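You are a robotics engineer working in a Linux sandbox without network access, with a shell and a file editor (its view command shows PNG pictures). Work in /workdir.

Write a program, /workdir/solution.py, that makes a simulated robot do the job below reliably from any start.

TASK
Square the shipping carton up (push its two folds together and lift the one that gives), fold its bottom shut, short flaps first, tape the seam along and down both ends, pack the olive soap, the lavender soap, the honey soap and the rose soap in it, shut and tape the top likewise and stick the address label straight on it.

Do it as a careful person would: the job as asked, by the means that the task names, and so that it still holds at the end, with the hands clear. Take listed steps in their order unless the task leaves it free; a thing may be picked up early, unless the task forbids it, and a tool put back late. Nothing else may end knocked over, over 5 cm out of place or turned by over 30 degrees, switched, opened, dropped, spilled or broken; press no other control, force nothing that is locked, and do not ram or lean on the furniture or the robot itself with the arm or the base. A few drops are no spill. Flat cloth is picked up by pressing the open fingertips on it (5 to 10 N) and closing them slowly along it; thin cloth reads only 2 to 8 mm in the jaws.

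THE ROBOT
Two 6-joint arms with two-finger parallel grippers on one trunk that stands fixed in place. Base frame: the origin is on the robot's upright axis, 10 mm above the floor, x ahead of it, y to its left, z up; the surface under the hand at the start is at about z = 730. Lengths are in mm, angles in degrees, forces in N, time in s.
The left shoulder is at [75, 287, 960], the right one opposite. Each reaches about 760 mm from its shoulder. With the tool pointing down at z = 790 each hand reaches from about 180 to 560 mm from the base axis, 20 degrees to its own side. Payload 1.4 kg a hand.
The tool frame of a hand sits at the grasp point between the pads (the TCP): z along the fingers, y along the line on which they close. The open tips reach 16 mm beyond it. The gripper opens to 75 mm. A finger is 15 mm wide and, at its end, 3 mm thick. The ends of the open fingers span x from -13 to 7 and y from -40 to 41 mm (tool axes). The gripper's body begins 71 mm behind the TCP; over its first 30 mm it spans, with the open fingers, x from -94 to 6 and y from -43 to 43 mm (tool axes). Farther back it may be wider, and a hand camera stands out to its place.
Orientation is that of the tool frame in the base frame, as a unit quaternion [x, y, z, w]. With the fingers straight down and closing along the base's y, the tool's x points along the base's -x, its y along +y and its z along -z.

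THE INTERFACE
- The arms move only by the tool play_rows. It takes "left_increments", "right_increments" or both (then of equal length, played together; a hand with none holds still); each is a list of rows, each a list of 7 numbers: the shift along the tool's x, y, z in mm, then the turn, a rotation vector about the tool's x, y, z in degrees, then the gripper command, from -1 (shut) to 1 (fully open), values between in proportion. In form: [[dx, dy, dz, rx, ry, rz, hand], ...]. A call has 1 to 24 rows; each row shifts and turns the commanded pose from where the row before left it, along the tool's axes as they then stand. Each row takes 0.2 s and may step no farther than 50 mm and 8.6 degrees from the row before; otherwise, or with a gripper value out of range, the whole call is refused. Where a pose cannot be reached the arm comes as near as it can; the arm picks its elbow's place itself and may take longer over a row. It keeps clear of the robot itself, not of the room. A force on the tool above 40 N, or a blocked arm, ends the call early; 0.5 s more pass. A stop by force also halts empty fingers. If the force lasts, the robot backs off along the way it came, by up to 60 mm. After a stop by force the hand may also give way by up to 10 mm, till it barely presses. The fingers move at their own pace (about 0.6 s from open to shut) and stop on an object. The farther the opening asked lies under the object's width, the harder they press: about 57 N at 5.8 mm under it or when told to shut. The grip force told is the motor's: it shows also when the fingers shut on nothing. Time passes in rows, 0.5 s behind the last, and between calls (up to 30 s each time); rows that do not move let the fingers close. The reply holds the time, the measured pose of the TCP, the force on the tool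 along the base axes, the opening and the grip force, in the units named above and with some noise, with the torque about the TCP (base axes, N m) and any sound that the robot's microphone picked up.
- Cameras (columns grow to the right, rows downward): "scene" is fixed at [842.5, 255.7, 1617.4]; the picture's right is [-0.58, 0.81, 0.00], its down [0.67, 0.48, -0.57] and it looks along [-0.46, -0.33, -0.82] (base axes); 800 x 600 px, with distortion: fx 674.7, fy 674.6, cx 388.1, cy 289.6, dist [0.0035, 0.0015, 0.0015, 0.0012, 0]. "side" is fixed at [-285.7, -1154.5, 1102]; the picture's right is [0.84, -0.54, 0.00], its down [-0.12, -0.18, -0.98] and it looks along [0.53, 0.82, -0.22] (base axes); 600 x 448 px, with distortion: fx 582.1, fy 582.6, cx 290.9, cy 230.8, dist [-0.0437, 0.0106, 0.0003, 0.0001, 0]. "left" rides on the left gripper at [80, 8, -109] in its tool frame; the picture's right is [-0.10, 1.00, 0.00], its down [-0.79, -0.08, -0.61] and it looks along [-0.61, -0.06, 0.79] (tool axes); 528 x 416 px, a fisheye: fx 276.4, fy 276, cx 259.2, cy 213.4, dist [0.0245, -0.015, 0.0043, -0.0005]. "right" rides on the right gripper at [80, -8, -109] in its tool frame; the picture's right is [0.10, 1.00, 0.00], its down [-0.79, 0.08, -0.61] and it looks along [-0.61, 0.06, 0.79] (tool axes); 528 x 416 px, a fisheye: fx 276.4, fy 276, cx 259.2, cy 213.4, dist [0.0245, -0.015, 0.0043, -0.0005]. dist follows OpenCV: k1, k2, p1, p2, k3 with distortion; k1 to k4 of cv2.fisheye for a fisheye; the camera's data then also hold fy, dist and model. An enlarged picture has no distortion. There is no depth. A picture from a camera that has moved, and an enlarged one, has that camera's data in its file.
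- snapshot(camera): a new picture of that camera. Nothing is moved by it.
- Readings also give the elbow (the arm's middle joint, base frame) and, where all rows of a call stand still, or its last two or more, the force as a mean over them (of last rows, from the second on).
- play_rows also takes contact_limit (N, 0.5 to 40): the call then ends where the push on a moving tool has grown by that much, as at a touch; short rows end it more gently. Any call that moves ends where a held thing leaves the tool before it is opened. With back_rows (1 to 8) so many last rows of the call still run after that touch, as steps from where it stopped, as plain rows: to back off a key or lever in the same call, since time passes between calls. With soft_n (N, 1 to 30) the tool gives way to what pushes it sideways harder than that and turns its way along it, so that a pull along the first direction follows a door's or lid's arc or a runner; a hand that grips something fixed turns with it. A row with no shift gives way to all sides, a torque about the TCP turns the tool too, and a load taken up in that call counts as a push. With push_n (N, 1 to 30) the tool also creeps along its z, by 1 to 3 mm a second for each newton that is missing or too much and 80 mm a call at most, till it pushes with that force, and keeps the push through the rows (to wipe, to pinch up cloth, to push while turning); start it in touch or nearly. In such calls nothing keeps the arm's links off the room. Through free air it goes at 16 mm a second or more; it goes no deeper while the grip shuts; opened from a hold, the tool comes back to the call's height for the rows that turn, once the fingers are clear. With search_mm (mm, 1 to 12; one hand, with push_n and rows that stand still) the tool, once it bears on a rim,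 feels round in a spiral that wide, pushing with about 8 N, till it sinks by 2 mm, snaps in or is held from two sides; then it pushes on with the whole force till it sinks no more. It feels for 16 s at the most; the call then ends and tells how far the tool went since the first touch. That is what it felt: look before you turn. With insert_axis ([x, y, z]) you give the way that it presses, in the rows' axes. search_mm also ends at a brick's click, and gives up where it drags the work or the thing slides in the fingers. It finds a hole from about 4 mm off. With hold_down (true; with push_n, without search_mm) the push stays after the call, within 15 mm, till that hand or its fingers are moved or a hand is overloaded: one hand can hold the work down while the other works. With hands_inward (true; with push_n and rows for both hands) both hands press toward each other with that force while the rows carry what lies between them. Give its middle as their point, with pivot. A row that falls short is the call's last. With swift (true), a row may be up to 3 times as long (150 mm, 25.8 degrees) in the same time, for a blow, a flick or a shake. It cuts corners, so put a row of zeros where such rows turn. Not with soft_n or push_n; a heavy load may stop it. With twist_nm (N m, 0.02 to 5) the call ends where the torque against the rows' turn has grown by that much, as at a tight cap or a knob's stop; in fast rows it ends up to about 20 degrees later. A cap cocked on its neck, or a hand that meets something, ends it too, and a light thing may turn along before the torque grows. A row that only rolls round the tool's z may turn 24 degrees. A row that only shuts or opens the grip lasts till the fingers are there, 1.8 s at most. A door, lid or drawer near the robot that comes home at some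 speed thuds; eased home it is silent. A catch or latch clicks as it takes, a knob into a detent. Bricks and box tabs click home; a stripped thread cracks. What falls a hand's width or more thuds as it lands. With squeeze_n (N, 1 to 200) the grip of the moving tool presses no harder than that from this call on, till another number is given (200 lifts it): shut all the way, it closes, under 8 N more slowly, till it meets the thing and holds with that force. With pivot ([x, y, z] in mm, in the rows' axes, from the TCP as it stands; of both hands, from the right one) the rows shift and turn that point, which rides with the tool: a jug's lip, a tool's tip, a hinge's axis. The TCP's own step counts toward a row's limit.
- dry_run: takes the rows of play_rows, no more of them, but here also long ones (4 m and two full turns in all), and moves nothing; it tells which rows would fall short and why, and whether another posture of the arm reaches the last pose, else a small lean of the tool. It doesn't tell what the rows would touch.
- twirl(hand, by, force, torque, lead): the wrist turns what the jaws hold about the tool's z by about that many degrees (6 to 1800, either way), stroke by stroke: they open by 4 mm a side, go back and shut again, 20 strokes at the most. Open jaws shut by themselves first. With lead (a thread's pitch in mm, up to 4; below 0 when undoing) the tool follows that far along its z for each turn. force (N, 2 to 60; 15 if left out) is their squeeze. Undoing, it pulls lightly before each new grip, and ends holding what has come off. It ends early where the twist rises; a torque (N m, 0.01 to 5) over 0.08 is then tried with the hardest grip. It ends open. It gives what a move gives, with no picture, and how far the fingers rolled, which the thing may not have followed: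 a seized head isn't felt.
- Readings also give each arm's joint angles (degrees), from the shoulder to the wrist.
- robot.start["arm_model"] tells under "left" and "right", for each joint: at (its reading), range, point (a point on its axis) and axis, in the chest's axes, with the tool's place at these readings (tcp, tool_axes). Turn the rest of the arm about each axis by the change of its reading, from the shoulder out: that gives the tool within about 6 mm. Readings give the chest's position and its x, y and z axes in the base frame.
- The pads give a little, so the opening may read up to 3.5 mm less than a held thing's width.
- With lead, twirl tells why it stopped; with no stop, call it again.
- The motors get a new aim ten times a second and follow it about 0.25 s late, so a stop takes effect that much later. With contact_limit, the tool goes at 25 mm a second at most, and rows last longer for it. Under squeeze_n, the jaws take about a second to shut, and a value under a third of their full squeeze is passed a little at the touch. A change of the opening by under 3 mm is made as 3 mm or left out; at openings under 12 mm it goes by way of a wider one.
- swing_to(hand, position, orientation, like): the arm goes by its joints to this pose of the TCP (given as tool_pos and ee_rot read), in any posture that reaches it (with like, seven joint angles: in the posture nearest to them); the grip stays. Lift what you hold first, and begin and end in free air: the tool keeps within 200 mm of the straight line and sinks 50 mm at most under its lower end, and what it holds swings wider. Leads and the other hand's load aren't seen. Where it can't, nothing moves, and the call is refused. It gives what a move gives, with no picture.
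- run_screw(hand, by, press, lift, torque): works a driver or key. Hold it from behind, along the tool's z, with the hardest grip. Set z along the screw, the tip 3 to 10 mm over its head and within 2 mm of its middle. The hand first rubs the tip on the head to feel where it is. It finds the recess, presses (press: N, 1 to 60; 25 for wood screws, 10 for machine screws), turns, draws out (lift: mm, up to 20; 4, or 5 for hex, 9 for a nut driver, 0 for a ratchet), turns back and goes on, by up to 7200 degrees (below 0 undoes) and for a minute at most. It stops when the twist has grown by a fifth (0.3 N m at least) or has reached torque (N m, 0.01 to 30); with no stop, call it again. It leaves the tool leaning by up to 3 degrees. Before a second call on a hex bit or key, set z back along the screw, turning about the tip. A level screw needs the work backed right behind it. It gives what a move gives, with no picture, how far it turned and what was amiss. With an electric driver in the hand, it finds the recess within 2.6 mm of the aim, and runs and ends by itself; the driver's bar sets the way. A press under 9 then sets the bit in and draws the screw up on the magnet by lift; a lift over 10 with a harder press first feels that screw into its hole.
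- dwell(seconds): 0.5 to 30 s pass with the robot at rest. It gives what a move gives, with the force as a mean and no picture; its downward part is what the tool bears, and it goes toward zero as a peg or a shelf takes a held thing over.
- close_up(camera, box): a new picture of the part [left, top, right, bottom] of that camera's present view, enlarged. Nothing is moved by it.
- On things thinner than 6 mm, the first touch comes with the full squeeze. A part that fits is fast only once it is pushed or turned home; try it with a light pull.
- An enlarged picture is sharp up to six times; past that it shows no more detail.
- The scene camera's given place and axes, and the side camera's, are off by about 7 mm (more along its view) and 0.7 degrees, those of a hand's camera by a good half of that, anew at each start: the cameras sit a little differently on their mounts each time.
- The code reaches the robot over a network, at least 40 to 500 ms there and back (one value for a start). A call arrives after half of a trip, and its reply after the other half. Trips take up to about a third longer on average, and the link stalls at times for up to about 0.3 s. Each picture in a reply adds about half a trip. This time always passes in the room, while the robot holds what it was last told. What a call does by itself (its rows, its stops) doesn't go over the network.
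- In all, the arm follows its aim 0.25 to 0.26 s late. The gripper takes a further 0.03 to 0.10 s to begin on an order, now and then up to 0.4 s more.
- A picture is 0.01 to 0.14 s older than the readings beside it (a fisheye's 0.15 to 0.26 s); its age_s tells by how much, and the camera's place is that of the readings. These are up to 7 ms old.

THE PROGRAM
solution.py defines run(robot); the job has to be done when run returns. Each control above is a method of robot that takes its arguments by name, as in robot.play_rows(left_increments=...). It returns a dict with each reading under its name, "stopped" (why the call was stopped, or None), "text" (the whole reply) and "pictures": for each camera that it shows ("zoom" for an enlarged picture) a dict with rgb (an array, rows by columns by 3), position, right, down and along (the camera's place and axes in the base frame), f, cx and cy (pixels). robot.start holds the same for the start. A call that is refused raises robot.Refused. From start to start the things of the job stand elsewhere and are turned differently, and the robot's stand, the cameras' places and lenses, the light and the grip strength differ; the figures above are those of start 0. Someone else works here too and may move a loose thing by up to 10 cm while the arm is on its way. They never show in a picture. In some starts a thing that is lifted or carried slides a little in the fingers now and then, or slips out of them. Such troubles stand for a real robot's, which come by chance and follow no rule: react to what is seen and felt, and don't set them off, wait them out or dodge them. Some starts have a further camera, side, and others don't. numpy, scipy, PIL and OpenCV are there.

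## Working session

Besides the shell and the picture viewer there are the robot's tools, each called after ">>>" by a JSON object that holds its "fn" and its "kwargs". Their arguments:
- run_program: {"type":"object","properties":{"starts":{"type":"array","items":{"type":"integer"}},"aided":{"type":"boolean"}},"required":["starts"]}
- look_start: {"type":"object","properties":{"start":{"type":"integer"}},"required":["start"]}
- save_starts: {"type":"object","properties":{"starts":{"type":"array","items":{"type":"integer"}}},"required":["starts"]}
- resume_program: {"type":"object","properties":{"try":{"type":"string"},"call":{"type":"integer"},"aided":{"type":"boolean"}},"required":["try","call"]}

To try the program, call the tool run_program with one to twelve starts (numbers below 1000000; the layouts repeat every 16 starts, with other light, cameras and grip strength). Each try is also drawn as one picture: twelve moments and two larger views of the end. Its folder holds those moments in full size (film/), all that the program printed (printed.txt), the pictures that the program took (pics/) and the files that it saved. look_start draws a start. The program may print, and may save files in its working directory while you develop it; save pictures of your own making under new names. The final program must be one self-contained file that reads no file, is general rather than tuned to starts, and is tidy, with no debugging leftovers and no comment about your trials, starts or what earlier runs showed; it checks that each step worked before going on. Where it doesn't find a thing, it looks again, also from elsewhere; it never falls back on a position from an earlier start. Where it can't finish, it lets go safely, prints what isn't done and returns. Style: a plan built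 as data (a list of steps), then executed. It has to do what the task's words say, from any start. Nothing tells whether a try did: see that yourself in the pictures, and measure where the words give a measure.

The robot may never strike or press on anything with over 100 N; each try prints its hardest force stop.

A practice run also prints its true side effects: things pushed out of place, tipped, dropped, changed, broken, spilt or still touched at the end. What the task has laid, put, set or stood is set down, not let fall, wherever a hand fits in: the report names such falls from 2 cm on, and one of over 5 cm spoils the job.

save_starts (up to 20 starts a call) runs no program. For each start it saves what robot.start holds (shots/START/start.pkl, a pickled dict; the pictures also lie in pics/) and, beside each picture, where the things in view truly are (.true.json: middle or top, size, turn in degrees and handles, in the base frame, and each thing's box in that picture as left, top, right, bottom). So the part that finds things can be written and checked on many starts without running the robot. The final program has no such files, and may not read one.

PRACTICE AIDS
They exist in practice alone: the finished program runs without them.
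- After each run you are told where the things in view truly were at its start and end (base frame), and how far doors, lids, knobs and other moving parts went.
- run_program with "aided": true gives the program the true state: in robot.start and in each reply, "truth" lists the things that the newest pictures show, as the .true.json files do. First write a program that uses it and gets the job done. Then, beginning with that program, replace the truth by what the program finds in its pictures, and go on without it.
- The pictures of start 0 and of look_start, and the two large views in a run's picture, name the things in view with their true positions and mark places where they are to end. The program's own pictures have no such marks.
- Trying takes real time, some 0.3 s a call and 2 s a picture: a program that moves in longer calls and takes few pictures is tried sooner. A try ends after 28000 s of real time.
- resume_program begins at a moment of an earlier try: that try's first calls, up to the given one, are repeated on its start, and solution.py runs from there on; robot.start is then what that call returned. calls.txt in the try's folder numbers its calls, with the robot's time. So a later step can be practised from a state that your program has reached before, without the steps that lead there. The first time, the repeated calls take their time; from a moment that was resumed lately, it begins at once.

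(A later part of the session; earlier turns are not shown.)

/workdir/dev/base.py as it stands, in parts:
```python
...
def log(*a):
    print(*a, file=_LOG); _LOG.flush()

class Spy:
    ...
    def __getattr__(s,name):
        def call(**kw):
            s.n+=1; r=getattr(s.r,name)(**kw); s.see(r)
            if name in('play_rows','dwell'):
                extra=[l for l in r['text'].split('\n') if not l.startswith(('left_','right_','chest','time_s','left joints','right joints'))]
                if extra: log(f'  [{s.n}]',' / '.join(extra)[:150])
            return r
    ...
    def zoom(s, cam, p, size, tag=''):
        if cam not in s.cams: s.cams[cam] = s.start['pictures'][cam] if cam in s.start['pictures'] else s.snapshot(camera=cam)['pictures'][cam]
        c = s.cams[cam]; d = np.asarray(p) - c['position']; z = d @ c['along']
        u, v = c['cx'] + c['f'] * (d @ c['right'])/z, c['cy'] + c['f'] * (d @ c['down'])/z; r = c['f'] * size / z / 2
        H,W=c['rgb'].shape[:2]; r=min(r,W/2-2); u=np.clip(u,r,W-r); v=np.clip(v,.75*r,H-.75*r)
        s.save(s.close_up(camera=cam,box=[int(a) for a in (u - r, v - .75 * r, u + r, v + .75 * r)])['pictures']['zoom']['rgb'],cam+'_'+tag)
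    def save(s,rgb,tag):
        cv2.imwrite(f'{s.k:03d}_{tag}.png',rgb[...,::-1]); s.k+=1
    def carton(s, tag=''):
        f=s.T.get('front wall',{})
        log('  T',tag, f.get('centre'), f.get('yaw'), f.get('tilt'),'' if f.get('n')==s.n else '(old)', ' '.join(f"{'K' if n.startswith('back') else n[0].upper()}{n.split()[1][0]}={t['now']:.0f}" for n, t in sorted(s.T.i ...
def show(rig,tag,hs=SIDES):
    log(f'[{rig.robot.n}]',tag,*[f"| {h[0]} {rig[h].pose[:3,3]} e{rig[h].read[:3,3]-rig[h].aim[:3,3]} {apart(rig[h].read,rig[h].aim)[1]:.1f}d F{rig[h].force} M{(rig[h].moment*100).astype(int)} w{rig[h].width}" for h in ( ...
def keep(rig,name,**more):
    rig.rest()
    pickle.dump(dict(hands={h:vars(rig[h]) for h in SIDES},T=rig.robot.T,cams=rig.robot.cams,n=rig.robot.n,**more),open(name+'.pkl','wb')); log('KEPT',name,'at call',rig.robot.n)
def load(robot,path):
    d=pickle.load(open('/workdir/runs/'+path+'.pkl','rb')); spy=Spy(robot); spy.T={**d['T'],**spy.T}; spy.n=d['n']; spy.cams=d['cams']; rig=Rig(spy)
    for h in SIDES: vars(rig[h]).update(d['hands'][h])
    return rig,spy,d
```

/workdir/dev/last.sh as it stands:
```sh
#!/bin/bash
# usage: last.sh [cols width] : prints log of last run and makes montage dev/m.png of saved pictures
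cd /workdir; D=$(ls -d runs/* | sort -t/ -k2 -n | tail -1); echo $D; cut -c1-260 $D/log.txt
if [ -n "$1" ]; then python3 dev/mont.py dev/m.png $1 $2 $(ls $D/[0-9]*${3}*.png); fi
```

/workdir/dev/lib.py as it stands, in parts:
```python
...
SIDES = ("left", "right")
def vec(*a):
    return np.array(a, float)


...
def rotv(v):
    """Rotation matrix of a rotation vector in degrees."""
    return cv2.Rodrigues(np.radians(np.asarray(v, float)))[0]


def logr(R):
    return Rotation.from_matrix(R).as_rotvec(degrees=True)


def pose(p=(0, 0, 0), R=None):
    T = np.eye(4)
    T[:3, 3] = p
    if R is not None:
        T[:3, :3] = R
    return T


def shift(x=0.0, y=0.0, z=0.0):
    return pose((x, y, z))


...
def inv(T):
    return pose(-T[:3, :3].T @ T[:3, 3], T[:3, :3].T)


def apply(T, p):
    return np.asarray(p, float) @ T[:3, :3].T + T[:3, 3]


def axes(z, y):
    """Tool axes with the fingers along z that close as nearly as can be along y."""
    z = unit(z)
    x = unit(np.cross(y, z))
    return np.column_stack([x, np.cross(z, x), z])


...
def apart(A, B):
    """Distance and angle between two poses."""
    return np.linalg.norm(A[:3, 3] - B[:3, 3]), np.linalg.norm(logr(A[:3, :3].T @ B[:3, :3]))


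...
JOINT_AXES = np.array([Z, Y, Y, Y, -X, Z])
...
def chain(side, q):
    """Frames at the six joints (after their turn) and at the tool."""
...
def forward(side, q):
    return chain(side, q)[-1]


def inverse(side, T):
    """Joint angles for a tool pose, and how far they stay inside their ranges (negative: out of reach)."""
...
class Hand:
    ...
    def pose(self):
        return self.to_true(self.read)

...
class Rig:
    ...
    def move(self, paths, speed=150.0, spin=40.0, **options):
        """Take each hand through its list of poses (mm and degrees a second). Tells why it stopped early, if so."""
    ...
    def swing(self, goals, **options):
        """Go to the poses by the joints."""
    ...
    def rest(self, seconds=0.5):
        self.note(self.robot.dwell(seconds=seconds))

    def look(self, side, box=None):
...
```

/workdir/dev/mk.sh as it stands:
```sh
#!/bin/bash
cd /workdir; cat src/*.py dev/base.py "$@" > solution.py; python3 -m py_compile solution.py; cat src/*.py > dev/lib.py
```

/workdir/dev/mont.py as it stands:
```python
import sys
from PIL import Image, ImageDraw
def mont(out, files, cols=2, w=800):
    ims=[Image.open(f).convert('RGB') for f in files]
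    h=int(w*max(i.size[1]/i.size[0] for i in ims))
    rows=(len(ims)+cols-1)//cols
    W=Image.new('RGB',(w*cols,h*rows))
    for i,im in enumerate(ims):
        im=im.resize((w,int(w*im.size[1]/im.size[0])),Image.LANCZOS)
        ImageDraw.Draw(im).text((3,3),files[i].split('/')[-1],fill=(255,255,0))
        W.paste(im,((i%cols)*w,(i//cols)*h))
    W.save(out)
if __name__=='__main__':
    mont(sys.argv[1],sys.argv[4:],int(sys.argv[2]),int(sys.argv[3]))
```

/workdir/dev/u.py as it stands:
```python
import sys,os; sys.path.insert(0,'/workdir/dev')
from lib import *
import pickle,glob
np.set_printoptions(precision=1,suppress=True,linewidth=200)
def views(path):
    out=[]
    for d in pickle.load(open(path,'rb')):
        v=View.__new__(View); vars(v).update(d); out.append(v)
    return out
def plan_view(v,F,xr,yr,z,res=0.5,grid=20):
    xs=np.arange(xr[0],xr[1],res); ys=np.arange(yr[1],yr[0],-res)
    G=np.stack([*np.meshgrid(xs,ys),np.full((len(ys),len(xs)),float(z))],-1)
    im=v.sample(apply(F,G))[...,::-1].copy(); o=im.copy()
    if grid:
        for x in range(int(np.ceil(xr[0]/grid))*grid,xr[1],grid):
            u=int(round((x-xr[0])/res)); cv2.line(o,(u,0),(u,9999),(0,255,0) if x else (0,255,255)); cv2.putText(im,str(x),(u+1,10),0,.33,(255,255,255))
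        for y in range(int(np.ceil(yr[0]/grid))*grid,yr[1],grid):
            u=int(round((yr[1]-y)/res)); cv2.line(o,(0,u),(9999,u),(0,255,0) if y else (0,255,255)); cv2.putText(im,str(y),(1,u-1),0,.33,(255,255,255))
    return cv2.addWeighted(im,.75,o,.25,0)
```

>>> {"fn": "resume_program", "kwargs": {"try": "005_start7", "call": 68, "aided": true}}

```text
start 7: the program ran to its end; ended at 133 s after 41 calls; force stops 0; side effects: none; picture: runs/007_start7/film.png
truly, at the start (base frame, mm): shipping carton middle [412.0, -76.0, 735.0], turned -89.0 degrees; olive soap middle [323.0, 152.0, 750.0], turned 177.0 degrees; shipping carton inside top [372.0, -76.0, 812.0], turned -89.0 degrees; lavender soap middle [348.0, 287.0, 750.0], turned -26.0 degrees; honey soap middle [444.0, 115.0, 750.0], turned -3.0 degrees; rose soap middle [493.0, 283.0, 750.0], turned -161.0 degrees; address label middle [551.0, 151.0, 808.0], turned -89.0 degrees; shipping carton left bottom flap middle [331.0, -42.0, 742.0], turned to 0.0 degrees (shut 90.0, open 0.0); shipping carton front bottom flap middle [328.0, -77.0, 735.0], turned to 0.0 degrees (shut 90.0, open 0.0); shipping carton left wall middle [411.0, -41.0, 742.0], turned to 2.0 degrees (shut 90.0, open 0.0); shipping carton back bottom flap middle [330.0, -227.0, 744.0], turned to 0.0 degrees (shut 90.0, open 0.0); shipping carton left top flap middle [491.0, -39.0, 742.0], turned to 0.0 degrees (shut 90.0, open 0.0); label feeder middle [589.0, 152.0, 771.0], turned -89.0 degrees; shipping carton back wall middle [414.0, -226.0, 744.0], turned to 178.0 degrees (shut 90.0, open 0.0); shipping carton front top flap middle [496.0, -74.0, 735.0], turned to 0.0 degrees (shut 90.0, open 0.0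); shipping carton right bottom flap middle [335.0, -262.0, 738.0], turned to -0.0 degrees (shut 90.0, open 0.0)
truly, at the end (base frame, mm): olive soap middle [323.0, 152.0, 750.0], turned 177.0 degrees; shipping carton inside top [372.0, -76.0, 812.0], turned -89.0 degrees; lavender soap middle [348.0, 287.0, 750.0], turned -26.0 degrees; honey soap middle [444.0, 115.0, 750.0], turned -3.0 degrees; rose soap middle [493.0, 283.0, 750.0], turned -161.0 degrees; address label middle [551.0, 151.0, 808.0], turned -89.0 degrees; shipping carton left wall middle [411.0, -41.0, 742.0], turned to 2.0 degrees (shut 90.0, open 0.0); shipping carton left bottom flap middle [331.0, -42.0, 742.0], turned to 0.0 degrees (shut 90.0, open 0.0); shipping carton left top flap middle [491.0, -39.0, 742.0], turned to 0.0 degrees (shut 90.0, open 0.0); shipping carton front bottom flap middle [328.0, -77.0, 735.0], turned to 0.0 degrees (shut 90.0, open 0.0); shipping carton front top flap middle [496.0, -74.0, 735.0], turned to 0.0 degrees (shut 90.0, open 0.0); label feeder middle [589.0, 152.0, 771.0], turned -89.0 degrees; shipping carton back wall middle [414.0, -226.0, 744.0], turned to 178.0 degrees (shut 90.0, open 0.0); shipping carton right wall middle [415.0, -261.0, 738.0], turned to 2.0 degrees (shut 90.0, open 0.0); shipping carton back top flap middle [498.0, -224.0, 744.0], turned to 0.0 degrees (shut 90.0, open 0.0); shipping carton right top flap middle [495.0, -260.0, 738.0], turned to -0.0 degrees (shut 90.0, open 0.0)
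truly, parts that move: shipping carton left bottom flap turns from 90 (shut) to 0 (open) degrees: 0 at the start, 0 to 0 on the way, 0 at the end; shipping carton front bottom flap turns from 90 (shut) to 0 (open) degrees: 0 at the start, 0 to 0 on the way, 0 at the end; shipping carton left wall turns from 90 (shut) to 0 (open) degrees: 2 at the start, 2 to 2 on the way, 2 at the end; shipping carton back bottom flap turns from 90 (shut) to 0 (open) degrees: 0 at the start, 0 to 0 on the way, 0 at the end; shipping carton left top flap turns from 90 (shut) to 0 (open) degrees: 0 at the start, 0 to 0 on the way, 0 at the end; shipping carton back wall turns from 90 (shut) to 0 (open) degrees: 178 at the start, 178 to 178 on the way, 178 at the end; shipping carton front top flap turns from 90 (shut) to 0 (open) degrees: 0 at the start, 0 to 0 on the way, 0 at the end; shipping carton right bottom flap turns from 90 (shut) to 0 (open) degrees: -0 at the start, -0 to -0 on the way, -0 at the end
```

```bash
cd /workdir; dev/last.sh 5 320; cat > dev/t.py <<'E'
from u import *
v=views(glob.glob('/workdir/runs/007*/f.pkl')[0])[0]
F=v.other@pose(R=np.column_stack([Z,-X,-Y]))
cv2.imwrite('/workdir/dev/m2.png',np.hstack([plan_view(v,F,(-200,40),(-110,130),z,.4) for z in (-39,0)]))
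E
python3 dev/t.py
```

```text
runs/007_start7
  [75] stopped in row 4 (left hand): the force on the tool changed by as much as was asked; the commanded pose now lies on the row's line, as far along as th
[75] tl | l [402.5  54.2 760.1] e[-1.5 -1.5 -0.1] 0.9d F[-0.8  0.1 -0.8] M[ 1  0 -1] w0.0
[-120.4   -1.8   15.3]
  [76] stopped in row 3 (right hand): the force on the tool changed by as much as was asked; the commanded pose now lies on the row's line, as far along as t
[76] tr | r [ 417.1 -331.3  790.6] e[0.8 0.  0.4] 0.3d F[ 1.3 -0.4  1.4] M[-13 -15  -2] w74.9
[275.    0.5  20.3]
KEPT sq at call 78
[79] x262 | l [402.1  46.3 761.7] e[-2.1 -0.3  0.6] 0.9d F[-1.1  1.2  2.1] M[ 2  3 -4] w0.0 | r [ 416.3 -318.9  790.1] e[ 0.2 -0.5 -1.6] 0.4d F[ 1.6 -1.2 -1. ] M[-1  1  2] w74.9
  T  [412.0, -76.0, 735.0] -89.0 0 (old) Kb=0 Fb=0 Lb=0 Rb=-0 Kt=0 Lt=0 Rt=-0 Kw=178 Lw=2 Rw=2
[82] x258 | l [402.1  46.3 761.7] e[-2.1 -0.3  0.6] 0.9d F[-1.   0.8  1.9] M[-4 -2 -4] w0.0 | r [ 416.2 -315.3  789.9] e[ 0.1 -0.9 -1.8] 0.5d F[ 2.8 -1.6 -0.4] M[4 4 6] w74.9
  T  [412.0, -76.0, 735.0] -89.0 0 (old) Kb=0 Fb=0 Lb=0 Rb=-0 Kt=0 Ft=0 Lt=0 Kw=178 Lw=2 Rw=2
[84] x254 | l [402.1  46.3 761.7] e[-2.1 -0.3  0.6] 0.9d F[-1.   0.3  0.9] M[-1  1  0] w0.0 | r [ 415.7 -310.7  789.9] e[-0.2 -0.3 -1.7] 0.7d F[ 1.5 -0.8 -1.6] M[ 0 -2  5] w74.9
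  T  [412.0, -76.0, 735.0] -89.0 0 (old) Kb=0 Fb=0 Lb=0 Rb=-0 Kt=0 Ft=0 Lt=0 Kw=178 Lw=2 Rw=2
[86] x250 | l [402.1  46.3 761.7] e[-2.1 -0.3  0.6] 0.9d F[-1.9 -0.4  0.4] M[-1 -2 -1] w0.0 | r [ 415.4 -306.9  790.4] e[-0.4 -0.6 -1.3] 0.8d F[ 2.4 -1.5 -0.6] M[-2  2  0] w74.9
  T  [412.0, -76.0, 735.0] -89.0 0 (old) Kb=0 Fb=0 Lb=0 Rb=-0 Kt=0 Ft=0 Lt=0 Kw=178 Lw=2 Rw=2
[88] a5 | l [402.1  46.3 761.7] e[-2.1 -0.3  0.6] 0.9d F[-1.2  0.8  1.1] M[-2  4 -7] w0.0 | r [ 416.7 -307.1  801.1] e[ 0.9 -1.2 -2.7] 0.8d F[ 0.5 -0.6 -1. ] M[-5 -1 -1] w74.9
  T  [412.0, -76.0, 735.0] -89.0 0 (old) Kb=0 Fb=0 Lb=0 Rb=-0 Kt=0 Ft=0 Lt=0 Kw=178 Lw=2 Rw=2
[90] a12 | l [402.1  46.3 761.7] e[-2.1 -0.3  0.6] 0.9d F[-1.5  0.5  2.4] M[ 1  5 -3] w0.0 | r [ 416.1 -302.3  817.1] e[ 0.4 -0.9 -3.3] 0.8d F[ 3.4 -2.  -1.5] M[-3 -2  4] w74.9
  T  [412.0, -76.0, 735.0] -89.0 0 (old) Kb=0 Fb=0 Lb=0 Rb=-0 Kt=0 Lt=0 Rt=-0 Kw=178 Lw=2 Rw=2
[92] a25 | l [402.1  46.4 761.7] e[-2.1 -0.2  0.6] 0.9d F[-1.4  0.4  1.1] M[-2 -2  0] w0.0 | r [ 415.5 -290.   845.5] e[ 0.1 -1.3 -3.2] 1.1d F[ 0.4 -1.4 -1.2] M[-3 -2  4] w74.9
  T  [412.0, -76.0, 735.0] -89.0 0 (old) Kb=0 Fb=0 Lb=0 Rb=-0 Kt=0 Lt=0 Rt=-0 Kw=178 Lw=2 Rw=2
[94] a45 | l [402.1  46.4 761.7] e[-2.1 -0.2  0.6] 0.9d F[-1.1  1.   1.2] M[-1 -3 -2] w0.0 | r [ 415.5 -259.9  882. ] e[ 0.5 -0.1 -3. ] 0.6d F[ 0.6 -0.6 -1.2] M[-3 -4  2] w74.9
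  T  [412.0, -76.0, 735.0] -89.0 0 (old) Kb=0 Fb=0 Lb=0 Kt=0 Ft=0 Lt=0 Rt=-0 Kw=178 Lw=2 Rw=2
[96] a70 | l [402.1  46.3 761.7] e[-2.1 -0.3  0.6] 0.9d F[-1.7  0.4  2.4] M[ 3 -2  2] w0.0 | r [ 414.7 -212.2  910.2] e[ 0.6 -1.3 -3.6] 1.0d F[ 2.9  0.1 -0.4] M[0 1 1] w74.9
  T  [412.0, -76.0, 735.0] -89.0 0 (old) Kb=0 Fb=0 Lb=0 Kt=0 Ft=0 Lt=0 Rt=-0 Kw=178 Lw=2 Rw=2
[98] a90 | l [402.1  46.3 761.7] e[-2.1 -0.3  0.6] 0.9d F[-1.1  1.5  0.8] M[-5  0 -2] w0.0 | r [ 413.7 -166.2  918.5] e[ 0.3  0.3 -3.2] 1.1d F[ 1.3 -0.7 -0.1] M[-10   2   3] w74.9
  T  [412.0, -76.0, 735.0] -89.0 0 (old) Kb=0 Fb=0 Lb=0 Kt=0 Ft=0 Lt=0 Kw=178 Lw=2 Rw=2
[100] a110 | l [402.1  46.3 761.7] e[-2.1 -0.3  0.6] 0.9d F[-0.6  0.4  1.6] M[2 0 0] w0.0 | r [ 412.3 -121.4  912.7] e[-0.4  0.6 -1.1] 0.5d F[-1.  -0.6  0.4] M[1 2 2] w74.9
  T  [412.0, -76.0, 735.0] -89.0 0 (old) Kb=0 Fb=0 Lb=0 Kt=0 Ft=0 Lt=0 Kw=178 Lw=2 Rw=2
[102] a90 | l [402.1  46.3 761.7] e[-2.1 -0.3  0.6] 0.9d F[-0.9  0.6 -0.2] M[0 2 1] w0.0 | r [ 415.6 -165.8  918.7] e[ 2.2  0.8 -2.8] 0.8d F[-1.  -0.6  0. ] M[-1 -2 -1] w74.9
  T  [412.0, -76.0, 735.0] -89.0 0 (old) Kb=0 Fb=0 Lb=0 Kt=0 Ft=0 Lt=0 Kw=178 Lw=2 Rw=2
[104] a70 | l [402.1  46.3 761.7] e[-2.1 -0.3  0.6] 0.9d F[-1.6  1.9  1.3] M[-2  4 -4] w0.0 | r [ 416.3 -214.3  920.8] e[ 2.1  0.1 -2.3] 0.8d F[-3.4  0.2  0.4] M[-4  0  0] w74.9
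  T  [412.0, -76.0, 735.0] -89.0 0 (old) Kb=0 Fb=0 Lb=0 Kt=0 Ft=0 Lt=0 Rt=-0 Kw=178 Lw=2 Rw=2
[106] a60 | l [402.1  46.3 761.7] e[-2.1 -0.3  0.6] 0.9d F[-2.6  1.2  1.6] M[-3  1 -3] w0.0 | r [ 417.6 -259.6  955.6] e[ 2.4  1.9 -0.5] 0.5d F[1.5 0.4 0.1] M[ 4 -3 -1] w74.9
  T  [412.0, -76.0, 735.0] -89.0 0 (old) Fb=0 Lb=0 Kt=0 Ft=0 Lt=0 Rt=-0 Kw=178 Lw=2 Rw=2
  T  [412.0, -76.0, 735.0] -89.0 0 (old) Fb=0 Lb=0 Kt=0 Ft=0 Lt=0 Rt=-0 Kw=178 Lw=2 Rw=2
```

View /workdir/dev/m.png

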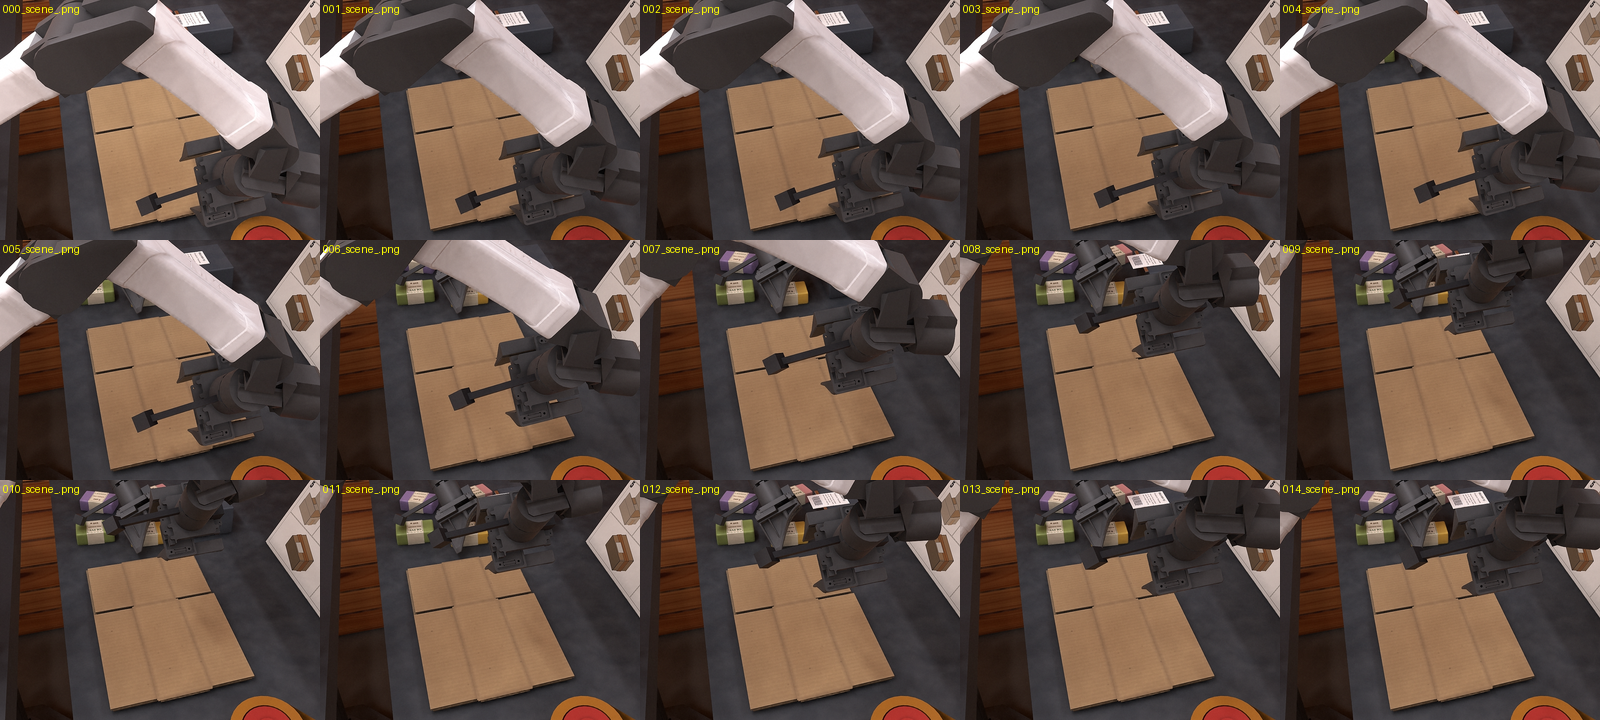

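View /workdir/dev/m2.png

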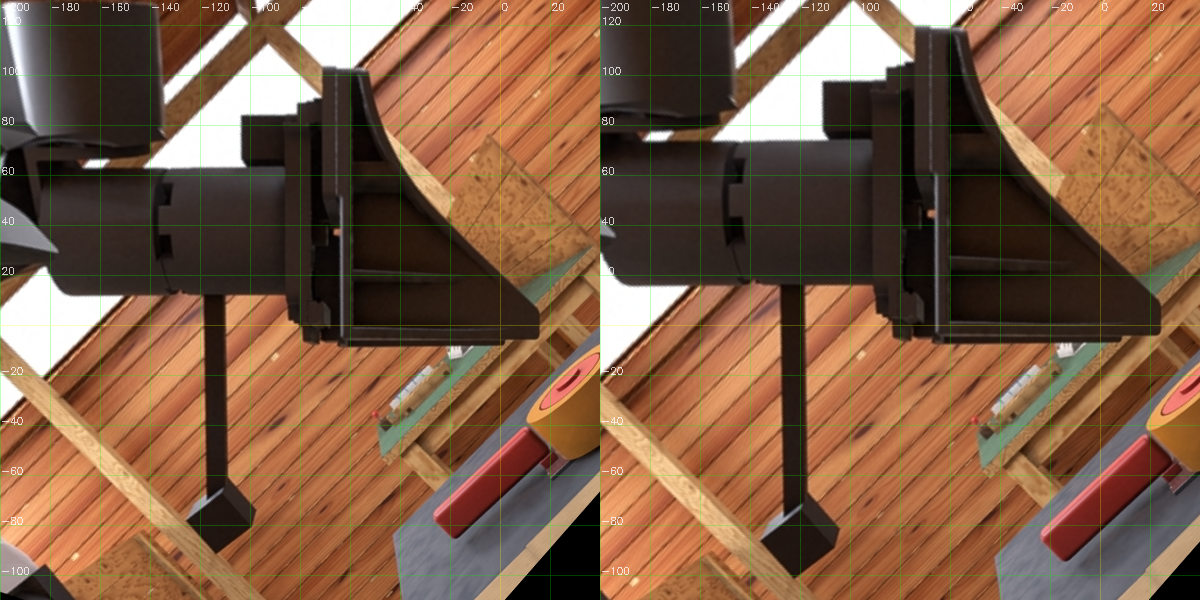

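```bash
cd /workdir
python3 - <<'E'
s=open('dev/base.py').read()
a=s.index('def show('); b=s.index('def keep(')
s=s[:a]+'''def I(v): return ','.join(str(int(round(a))) for a in v)
def show(rig,tag,hs=SIDES):
    log(f'[{rig.robot.n}]',tag,*[f"|{h[0]} {I(rig[h].pose[:3,3])} e{I(rig[h].read[:3,3]-rig[h].aim[:3,3])} {apart(rig[h].read,rig[h].aim)[1]:.0f}d F{I(rig[h].force)} M{I(rig[h].moment*100)} w{rig[h].width}" for h in ([hs] if isinstance(hs,str) else hs)])
sn=lambda a:math.sin(math.radians(a)); cs=lambda a:math.cos(math.radians(a))
'''+s[b:]
a=s.index('    def carton('); b=s.index('def I(')
s=s[:a]+'''    def carton(s, tag=''):
        f=s.T.get('front wall',{}); g=lambda n:f"{s.T[n]['now']:.0f}" if n in s.T and s.T[n]['n']>=s.n-1 else '?'
        log('  T',tag, *([I(f['centre']), f['yaw'], f['tilt']] if f.get('n',-9)>=s.n-1 else []),'W',g('left wall'),g('back wall'),*[e[0]+' '+','.join(g(f'{k} {e} flap') for k in ('left','right','front','back')) for e in ('bottom','top')])
'''+s[b:]
s=s.replace("' / '.join(extra)[:150]","' / '.join(extra).replace('the force on the tool changed by as much as was asked','touch').split('; the commanded pose')[0][:150]")
open('dev/base.py','w').write(s)
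E
cat > dev/exp.py <<'E'

def run(robot):
    rig,spy,d=load(robot,'005_start7/cal'); L,R=rig['left'],rig['right']
    L.offsets=vec(-1.4,-1.09,-.65,-.64,.23,-.71); L.mount_error=pose((1.89,3.6,-1.24),rotv((-.06,.14,-.05)))
    R.offsets=vec(-1.31,-1.17,-.08,2.49,-.07,1.17); R.mount_error=pose((-.52,-.17,4.32),rotv((-.28,.4,.41)))
    C=pose((412,-76,733),rotv(Z*-89)); u=C[:3,0]; w=C[:3,1]
    def tip(p,Rm,t): return pose(apply(C,p),Rm)@pose(-vec(*t))
    RL=axes(u*sn(28)-Z*cs(28),-u); RR=lambda t:axes(-u*sn(t)-Z*cs(t),-u)
    L.opening=0
    tl=(0,3,16); tr=(0,-39,16)
    rig.swing({'left':tip((-120,0,90),RL,tl),'right':tip((270,0,60),RR(20),tr)})
    rig.move({'left':tip((-120,0,20),RL,tl),'right':tip((270,0,20),RR(20),tr)})
    rig.move({'left':tip((-120,0,-15),RL,tl)},contact_limit=4,speed=20); zl=apply(inv(C)@L.pose,tl); log(zl)
    rig.move({'right':tip((270,0,-15),RR(20),tr)},contact_limit=4,speed=20); zr=apply(inv(C)@R.pose,tr); log(zr)
    zl=zl[2]+1; zr=zr[2]+1
    rig.move({'left':tip((-116,0,zl),RL,tl),'right':tip((266,0,zr),RR(20),tr)},speed=20)
    keep(rig,'sq',zl=zl,zr=zr)
    mid=apply(C,(75,0,60))
    for x in [260,255,250]:
        rig.move({'right':tip((x,0,zr),RR(20),tr)},speed=20); show(rig,f'x{x}'); spy.zoom('side',mid,550); spy.carton()
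    for a,r in [(5,140),(12,138),(25,135),(45,132),(70,130),(90,130),(105,130),(90,130),(70,140),(60,190)]:
        rig.move({'right':tip((110+r*cs(a),0,zr+r*sn(a)),RR(min(45,20+a/2)),tr)},speed=50); show(rig,f'a{a}'); spy.zoom('side',mid,550); spy.carton()
    rig.rest(10); spy.zoom('side',mid,550); spy.carton()
E
dev/mk.sh dev/exp.py
```

```text
(no output)
```

>>> {"fn": "resume_program", "kwargs": {"try": "005_start7", "call": 68, "aided": true}}

```text
start 7: the program ran to its end; ended at 125 s after 35 calls; force stops 1, the hardest at 41 N; side effects: none; picture: runs/008_start7/film.png
truly, at the start (base frame, mm): shipping carton middle [412.0, -76.0, 735.0], turned -89.0 degrees; olive soap middle [323.0, 152.0, 750.0], turned 177.0 degrees; shipping carton inside top [372.0, -76.0, 812.0], turned -89.0 degrees; lavender soap middle [348.0, 287.0, 750.0], turned -26.0 degrees; honey soap middle [444.0, 115.0, 750.0], turned -3.0 degrees; rose soap middle [493.0, 283.0, 750.0], turned -161.0 degrees; address label middle [551.0, 151.0, 808.0], turned -89.0 degrees; shipping carton left bottom flap middle [331.0, -42.0, 742.0], turned to 0.0 degrees (shut 90.0, open 0.0); shipping carton front bottom flap middle [328.0, -77.0, 735.0], turned to 0.0 degrees (shut 90.0, open 0.0); shipping carton left wall middle [411.0, -41.0, 742.0], turned to 2.0 degrees (shut 90.0, open 0.0); shipping carton back bottom flap middle [330.0, -227.0, 744.0], turned to 0.0 degrees (shut 90.0, open 0.0); shipping carton left top flap middle [491.0, -39.0, 742.0], turned to 0.0 degrees (shut 90.0, open 0.0); label feeder middle [589.0, 152.0, 771.0], turned -89.0 degrees; shipping carton back wall middle [414.0, -226.0, 744.0], turned to 178.0 degrees (shut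 90.0, open 0.0); shipping carton front top flap middle [496.0, -74.0, 735.0], turned to 0.0 degrees (shut 90.0, open 0.0); shipping carton right bottom flap middle [335.0, -262.0, 738.0], turned to -0.0 degrees (shut 90.0, open 0.0)
truly, at the end (base frame, mm): shipping carton middle [427.0, -47.0, 735.0], turned -79.0 degrees; olive soap middle [323.0, 152.0, 750.0], turned 177.0 degrees; shipping carton inside top [388.0, -55.0, 812.0], turned -79.0 degrees; lavender soap middle [348.0, 287.0, 750.0], turned -26.0 degrees; honey soap middle [444.0, 122.0, 750.0], turned -4.0 degrees; rose soap middle [493.0, 283.0, 750.0], turned -161.0 degrees; address label middle [551.0, 151.0, 808.0], turned -89.0 degrees; shipping carton left wall middle [420.0, -13.0, 742.0], turned to 2.0 degrees (shut 90.0, open 0.0); shipping carton left top flap middle [499.0, 3.0, 742.0], turned to 0.2 degrees (shut 90.0, open 0.0); shipping carton left bottom flap middle [342.0, -28.0, 742.0], turned to 0.2 degrees (shut 90.0, open 0.0); shipping carton front top flap middle [509.0, -31.0, 735.0], turned to -0.0 degrees (shut 90.0, open 0.0); shipping carton front bottom flap middle [345.0, -64.0, 735.0], turned to -0.0 degrees (shut 90.0, open 0.0); label feeder middle [589.0, 152.0, 771.0], turned -89.0 degrees; shipping carton right wall middle [463.0, -229.0, 738.0], turned to 2.0 degrees (shut 90.0, open 0.0); shipping carton right bottom flap middle [385.0, -244.0, 738.0], turned to 0.0 degrees (shut 90.0, open 0.0); shipping carton back wall middle [456.0, -194.0, 744.0], turned to 178.0 degrees (shut 90.0, open 0.0)
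truly, parts that move: shipping carton left bottom flap turns from 90 (shut) to 0 (open) degrees: 0 at the start, 0 to 0.2 on the way, 0.2 at the end; shipping carton front bottom flap turns from 90 (shut) to 0 (open) degrees: 0 at the start, 0 to 0 on the way, -0 at the end; shipping carton left wall turns from 90 (shut) to 0 (open) degrees: 2 at the start, 2 to 2.1 on the way, 2 at the end; shipping carton back bottom flap turns from 90 (shut) to 0 (open) degrees: 0 at the start, 0 to 0 on the way, 0 at the end; shipping carton left top flap turns from 90 (shut) to 0 (open) degrees: 0 at the start, 0 to 0.2 on the way, 0.2 at the end; shipping carton back wall turns from 90 (shut) to 0 (open) degrees: 178 at the start, 178 to 178 on the way, 178 at the end; shipping carton front top flap turns from 90 (shut) to 0 (open) degrees: 0 at the start, 0 to 0 on the way, -0 at the end; shipping carton right bottom flap turns from 90 (shut) to 0 (open) degrees: -0 at the start, -0 to -0 on the way, 0 at the end
```

```bash
cd /workdir; dev/last.sh 5 320
```

```text
runs/008_start7
  [71] stopped in row 8 (left hand): touch
[-119.3   -0.3   -0.3]
  [72] stopped in row 8 (right hand): touch
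[271.6  -0.    2. ]
KEPT sq at call 74
[75] x260 |l 409,45,750 e-1,0,0 1d F-1,2,0 M-2,1,-1 w0.0 |r 415,-308,763 e-1,-3,-1 1d F3,-1,0 M-6,3,2 w74.9
  T  411,-73,735 -89.0 0 W 2 178 b 0,-0,?,0 t 0,-0,?,0
[78] x255 |l 409,45,750 e-1,0,0 1d F-1,1,0 M0,-2,-3 w0.0 |r 415,-305,763 e0,-6,-2 2d F2,-2,0 M-11,1,5 w74.9
  T  411,-71,735 -89.0 0 W 2 178 b 0,-0,?,0 t 0,-0,?,0
[80] x250 |l 409,45,750 e-1,0,0 1d F-1,1,1 M-2,1,-1 w0.0 |r 416,-300,763 e0,-5,-2 2d F2,-2,3 M-22,6,5 w74.9
  T  410,-65,735 -89.0 0 W 2 178 b 0,-0,?,0 t 0,-0,?,0
[82] a5 |l 409,45,749 e0,0,0 1d F-1,2,1 M0,0,0 w0.0 |r 416,-300,774 e1,-4,-3 2d F0,-1,-2 M-6,-3,-3 w74.9
  T  410,-64,738 -88.0 1 W 2 178 b 0,-0,?,0 t 0,-0,?,0
[84] a12 |l 409,46,749 e-1,1,-1 0d F-1,1,1 M0,-3,0 w0.0 |r 417,-299,791 e1,-6,-5 3d F2,-1,-1 M-7,-2,-1 w74.9
  T  410,-63,742 -88.0 4 W 2 178 b 0,-0,?,0 t 0,-0,?,0
[86] a25 |l 409,46,748 e-1,1,-1 0d F-1,2,2 M3,-4,-4 w0.0 |r 418,-296,820 e3,-12,-7 4d F0,-3,-2 M-22,-5,-3 w74.9
  T  411,-61,750 -88.0 8 W 2 178 b 0,-0,?,0 t 0,-0,?,0
[88] a45 |l 409,47,748 e-1,2,-1 1d F0,3,2 M-2,-4,4 w0.0 |r 420,-283,854 e6,-21,-13 8d F1,-7,1 M-29,-6,-10 w74.9
  T  412,-58,762 -87.0 14 W 2 178 b 0,-0,?,0 t 0,-0,?,0
[90] a70 |l 409,51,748 e-1,6,-1 1d F0,7,8 M-4,-7,5 w0.0 |r 434,-262,871 e23,-48,-25 17d F5,-24,7 M-47,-23,-35 w75.2
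  T  417,-51,769 -84.0 18 W 2 178 b 0,-0,?,0 t 0,-0,?,0
[92] a90 |l 407,58,748 e-3,13,-1 3d F0,10,8 M-4,-17,8 w0.0 |r 452,-242,871 e43,-72,-32 26d F7,-33,10 M-58,-33,-35 w75.2
  T  422,-43,771 -81.0 19 W 2 178 b 0,-0,?,0 t 0,-0,?,0
  [94] stops so far: 1, the hardest at 41 N / stopped in row 3 (right hand): the force on the tool passed its limit at 41 N (the readings are from after the 
[94] a105 |l 408,61,749 e-2,17,-1 4d F2,3,3 M-1,1,1 w0.0 |r 464,-249,867 e55,-79,-35 32d F-2,0,1 M-6,-7,4 w74.9
  T  427,-47,735 -79.0 0 W 2 178 b 0,?,-0,? t 0,0,-0,0
  [96] stops so far: 1, the hardest at 41 N
[96] a90 |l 408,61,748 e-3,16,-1 4d F0,3,3 M-2,-6,2 w0.0 |r 459,-240,870 e50,-70,-32 28d F0,0,0 M-7,-7,6 w74.9
  T  427,-47,735 -79.0 0 W 2 178 b 0,?,-0,? t 0,0,-0,0
  [98] stops so far: 1, the hardest at 41 N
[98] a70 |l 408,61,748 e-3,16,-1 4d F0,3,4 M1,-2,5 w0.0 |r 455,-282,889 e45,-64,-15 27d F-1,1,-1 M-2,-2,-3 w74.9
  T  427,-47,735 -79.0 0 W 2 178 b 0,0,-0,? t 0,0,-0,?
  [100] stops so far: 1, the hardest at 41 N
[100] a60 |l 408,61,748 e-3,16,-1 4d F0,1,4 M4,-1,2 w0.0 |r 444,-313,936 e33,-48,0 27d F0,0,-1 M-4,0,0 w74.9
  T  427,-47,735 -79.0 0 W 2 178 b 0,0,-0,? t 0,?,-0,?
  [102] stops so far: 1, the hardest at 41 N
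  T  427,-47,735 -79.0 0 W 2 178 b 0,0,-0,? t 0,?,-0,?
```

View /workdir/dev/m.png

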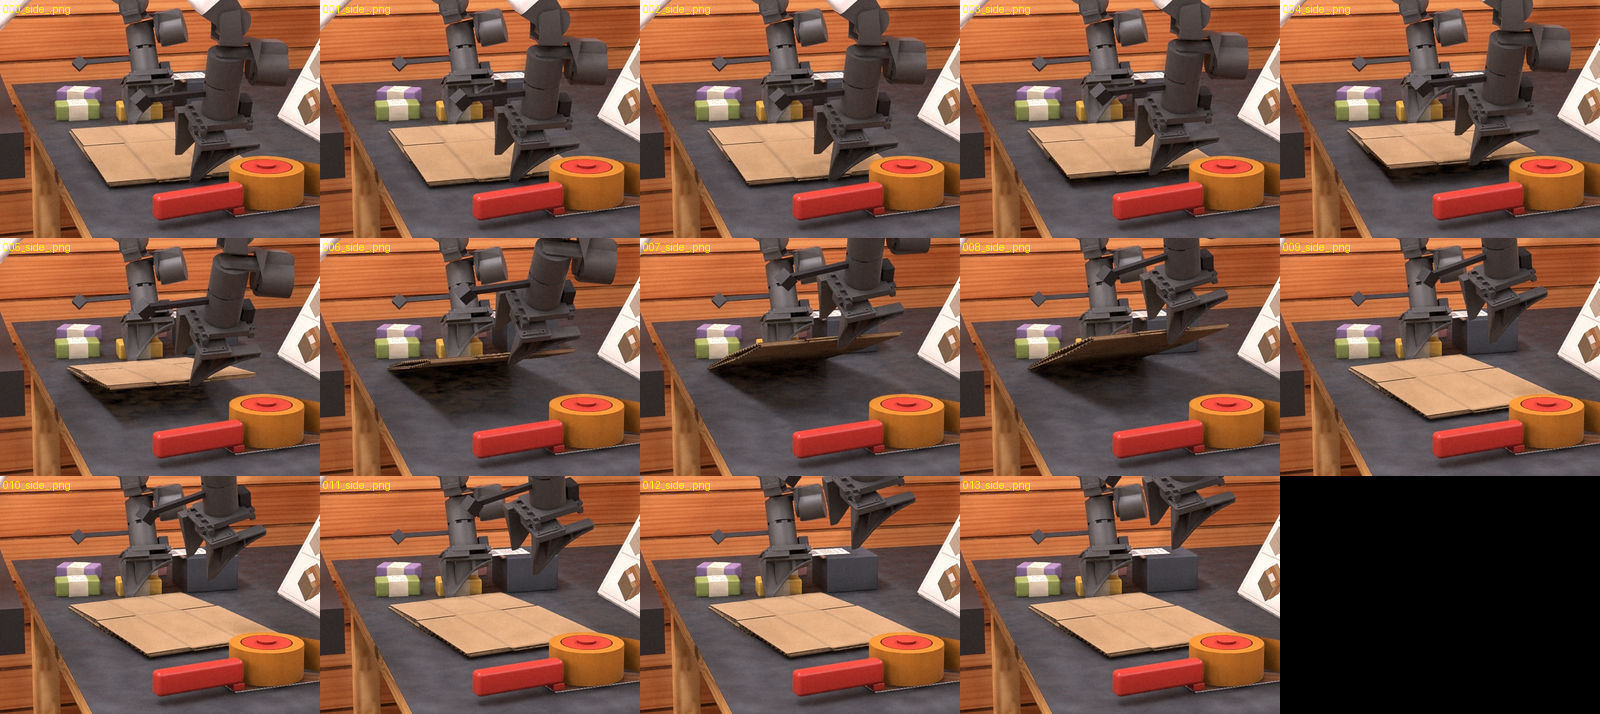

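```bash
cd /workdir
cat > dev/exp.py <<'E'

def jac(side,q):
    F=chain(side,q); A=np.array([F[j][:3,:3]@JOINT_AXES[j] for j in range(6)])
    return np.c_[np.cross(A,[F[6][:3,3]-F[j][:3,3] for j in range(6)])/1000,A]
def run(robot):
    rig,spy,d=load(robot,'008_start7/sq'); L,R=rig['left'],rig['right']; zl,zr=d['zl'],d['zr']
    C=pose((412,-76,733),rotv(Z*-89)); u=C[:3,0]; w=C[:3,1]
    def tip(p,Rm,t): return pose(apply(C,p),Rm)@pose(-vec(*t))
    RL=axes(u*sn(28)-Z*cs(28),-u); RR=lambda t:axes(-u*sn(t)-Z*cs(t),-u)
    tl=(0,3,16); tr=(0,-3,16); mid=apply(C,(75,0,30)); D=[]
    rig.move({'right':shift(0,0,30)@R.goal}); R.opening=0
    rig.move({'right':[tip((272,0,30),RR(20),tr),tip((272,0,zr+2),RR(20),tr)]})
    rig.move({'right':tip((262,0,zr+2),RR(20),tr)},speed=20)
    des={'left':tip((-116,0,zl),RL,tl),'right':tip((262,0,zr+2),RR(20),tr)}; K=vec(200,200,200,30,13,13)
    for f in [3,6,10,15,20,25,30,35]:
        P={}
        for h,s in (('left',1),('right',-1)):
            q=inverse(h,des[h])[0]; F=u*s*f; P[h]=forward(h,q+np.degrees(jac(h,q)@np.r_[F,np.cross(des[h][:3,2]*.014,F)]/K))
        rig.move(P,speed=30); rig.rest(); show(rig,f'f{f}'); log('   ',*[f"{I(apply(inv(C)@rig[h].pose,(0,0,16)))} {I(logr(rig[h].pose[:3,:3]@des[h][:3,:3].T))}" for h in SIDES])
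        for h in SIDES:
            q=inverse(h,rig[h].read)[0]; D.append((np.radians(q-inverse(h,rig[h].aim)[0]),jac(h,q)@np.r_[rig[h].force,rig[h].moment]))
        spy.zoom('side',mid,450); spy.carton()
        if spy.T['left wall']['now']>5: break
    D=np.array(D); log('K',(D[:,0]*D[:,1]).sum(0)/(D[:,0]**2).sum(0)); pickle.dump(D,open('D.pkl','wb'))
    for h in SIDES: spy.save(rig.look(h,[220,160,310,230]).rgb,h)
E
dev/mk.sh dev/exp.py
```

```text
(no output)
```

>>> {"fn": "resume_program", "kwargs": {"try": "008_start7", "call": 74, "aided": true}}

```text
start 7: the program ran to its end; ended at 118 s after 30 calls; force stops 0; side effects: so carton right is still touched; picture: runs/009_start7/film.png
truly, at the start (base frame, mm): shipping carton middle [412.0, -76.0, 735.0], turned -89.0 degrees; olive soap middle [323.0, 152.0, 750.0], turned 177.0 degrees; shipping carton inside top [372.0, -76.0, 812.0], turned -89.0 degrees; lavender soap middle [348.0, 287.0, 750.0], turned -26.0 degrees; honey soap middle [444.0, 115.0, 750.0], turned -3.0 degrees; rose soap middle [493.0, 283.0, 750.0], turned -161.0 degrees; address label middle [551.0, 151.0, 808.0], turned -89.0 degrees; shipping carton left bottom flap middle [331.0, -42.0, 742.0], turned to 0.0 degrees (shut 90.0, open 0.0); shipping carton front bottom flap middle [328.0, -77.0, 735.0], turned to 0.0 degrees (shut 90.0, open 0.0); shipping carton left wall middle [411.0, -41.0, 742.0], turned to 2.0 degrees (shut 90.0, open 0.0); shipping carton back bottom flap middle [330.0, -227.0, 744.0], turned to 0.0 degrees (shut 90.0, open 0.0); shipping carton left top flap middle [491.0, -39.0, 742.0], turned to 0.0 degrees (shut 90.0, open 0.0); label feeder middle [589.0, 152.0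, 771.0], turned -89.0 degrees; shipping carton back wall middle [414.0, -226.0, 744.0], turned to 178.0 degrees (shut 90.0, open 0.0); shipping carton front top flap middle [496.0, -74.0, 735.0], turned to 0.0 degrees (shut 90.0, open 0.0); shipping carton right bottom flap middle [335.0, -262.0, 738.0], turned to -0.0 degrees (shut 90.0, open 0.0)
truly, at the end (base frame, mm): shipping carton middle [392.0, -61.0, 735.0], turned -82.0 degrees; olive soap middle [323.0, 152.0, 750.0], turned 177.0 degrees; shipping carton inside top [353.0, -66.0, 812.0], turned -82.0 degrees; lavender soap middle [348.0, 287.0, 750.0], turned -26.0 degrees; honey soap middle [444.0, 115.0, 750.0], turned -3.0 degrees; rose soap middle [493.0, 283.0, 750.0], turned -161.0 degrees; address label middle [551.0, 151.0, 808.0], turned -89.0 degrees; shipping carton left wall middle [388.0, -26.0, 742.0], turned to 2.0 degrees (shut 90.0, open 0.0); shipping carton right wall middle [417.0, -244.0, 738.0], turned to 2.0 degrees (shut 90.0, open 0.0); shipping carton left top flap middle [467.0, -15.0, 742.0], turned to 0.0 degrees (shut 90.0, open 0.0); shipping carton left bottom flap middle [309.0, -37.0, 742.0], turned to 0.0 degrees (shut 90.0, open 0.0); shipping carton back wall middle [412.0, -209.0, 744.0], turned to 178.0 degrees (shut 90.0, open 0.0); shipping carton right bottom flap middle [338.0, -255.0, 738.0], turned to 0.0 degrees (shut 90.0, open 0.0); shipping carton front top flap middle [476.0, -50.0, 735.0], turned to -0.0 degrees (shut 90.0, open 0.0); shipping carton back top flap middle [496.0, -198.0, 744.0], turned to 0.0 degrees (shut 90.0, open 0.0); shipping carton front bottom flap middle [309.0, -72.0, 735.0], turned to 0.0 degrees (shut 90.0, open 0.0)
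truly, parts that move: shipping carton left bottom flap turns from 90 (shut) to 0 (open) degrees: 0 at the start, 0 to 0 on the way, 0 at the end; shipping carton front bottom flap turns from 90 (shut) to 0 (open) degrees: 0 at the start, 0 to 0 on the way, 0 at the end; shipping carton left wall turns from 90 (shut) to 0 (open) degrees: 2 at the start, 2 to 2 on the way, 2 at the end; shipping carton back bottom flap turns from 90 (shut) to 0 (open) degrees: 0 at the start, 0 to 0 on the way, 0 at the end; shipping carton left top flap turns from 90 (shut) to 0 (open) degrees: 0 at the start, 0 to 0 on the way, 0 at the end; shipping carton back wall turns from 90 (shut) to 0 (open) degrees: 178 at the start, 178 to 178 on the way, 178 at the end; shipping carton front top flap turns from 90 (shut) to 0 (open) degrees: 0 at the start, 0 to 0 on the way, -0 at the end; shipping carton right bottom flap turns from 90 (shut) to 0 (open) degrees: -0 at the start, -0 to -0 on the way, 0 at the end
```

```bash
cd /workdir; dev/last.sh; D=$(ls -d runs/* | tail -1); python3 dev/mont.py dev/m.png 3 450 $(ls $D/0*.png | tail -3)
```

```text
runs/009_start7
[79] f3 |l 409,42,751 e-1,4,-2 1d F-2,2,0 M-1,-2,-3 w0.0 |r 416,-339,753 e1,-7,-2 2d F1,-2,0 M-3,3,4 w0.0
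    -110,-1,4 -1,0,-1 258,0,5 0,0,0
  T  410,-66,736 -89.0 0 W 2 178 b 0,-0,?,? t 0,-0,?,0
[83] f6 |l 406,42,752 e-3,11,-6 3d F2,3,-1 M7,0,-3 w0.0 |r 418,-338,754 e2,-15,-4 5d F1,-4,-1 M-9,1,0 w0.0
    -110,-4,5 -1,1,-1 256,1,6 0,0,0
  T  409,-66,735 -88.0 0 W 2 178 b 0,-0,?,? t 0,-0,?,0
[86] f10 |l 405,41,752 e-4,19,-11 5d F0,8,-1 M12,-2,-1 w0.0 |r 418,-336,754 e4,-25,-7 8d F0,-8,-1 M-15,2,5 w0.0
    -109,-6,5 -1,1,-1 255,2,6 0,-1,0
  T  408,-66,735 -88.0 0 W 2 178 b 0,-0,?,? t 0,-0,?,0
[89] f15 |l 400,39,754 e-6,29,-18 9d F1,12,-2 M12,-2,6 w0.0 |r 422,-335,753 e9,-37,-12 11d F-1,-12,0 M-17,4,3 w0.0
    -108,-10,7 -1,2,-1 253,5,5 1,-1,0
  T  406,-66,736 -86.0 0 W 2 178 b 0,-0,?,? t 0,-0,?,0
[92] f20 |l 396,38,756 e-9,38,-23 12d F2,17,0 M21,-10,11 w0.0 |r 423,-332,751 e11,-48,-19 15d F3,-19,2 M-17,-1,5 w0.0
    -107,-15,9 -1,3,-1 251,7,3 1,-2,1
  T  404,-66,737 -86.0 1 W 2 178 b 0,-0,?,? t 0,-0,?,0
[95] f25 |l 393,37,757 e-10,47,-31 15d F0,22,1 M27,-13,10 w0.0 |r 424,-331,751 e14,-60,-26 19d F3,-23,4 M-38,3,6 w0.0
    -106,-18,10 -1,3,-2 249,8,3 1,-2,1
  T  402,-66,737 -85.0 1 W 2 178 b 0,-0,?,? t 0,-0,?,0
[98] f30 |l 388,36,759 e-12,55,-38 18d F-1,24,-1 M37,-15,12 w0.0 |r 424,-329,751 e15,-71,-32 23d F3,-28,5 M-39,3,12 w0.0
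    -105,-23,12 0,5,-2 248,8,3 1,-2,1
  T  398,-67,738 -84.0 1 W 2 178 b 0,-0,?,? t 0,-0,?,0
  [100] stops so far: 1 / stopped in row 3 (right hand): the arm was blocked (hand on something outside)
  [101] stops so far: 1
[101] f35 |l 382,37,758 e-18,57,-39 19d F0,0,-1 M5,1,0 w0.0 |r 426,-331,752 e17,-72,-32 24d F0,-1,1 M-8,1,3 w0.0
    -106,-30,11 0,6,-3 249,10,4 1,-3,2
  T  392,-61,735 -82.0 0 W 2 178 b 0,0,?,? t 0,-0,-0,0
K [264.3 167.3 285.5   8.1   9.    7.4]
```

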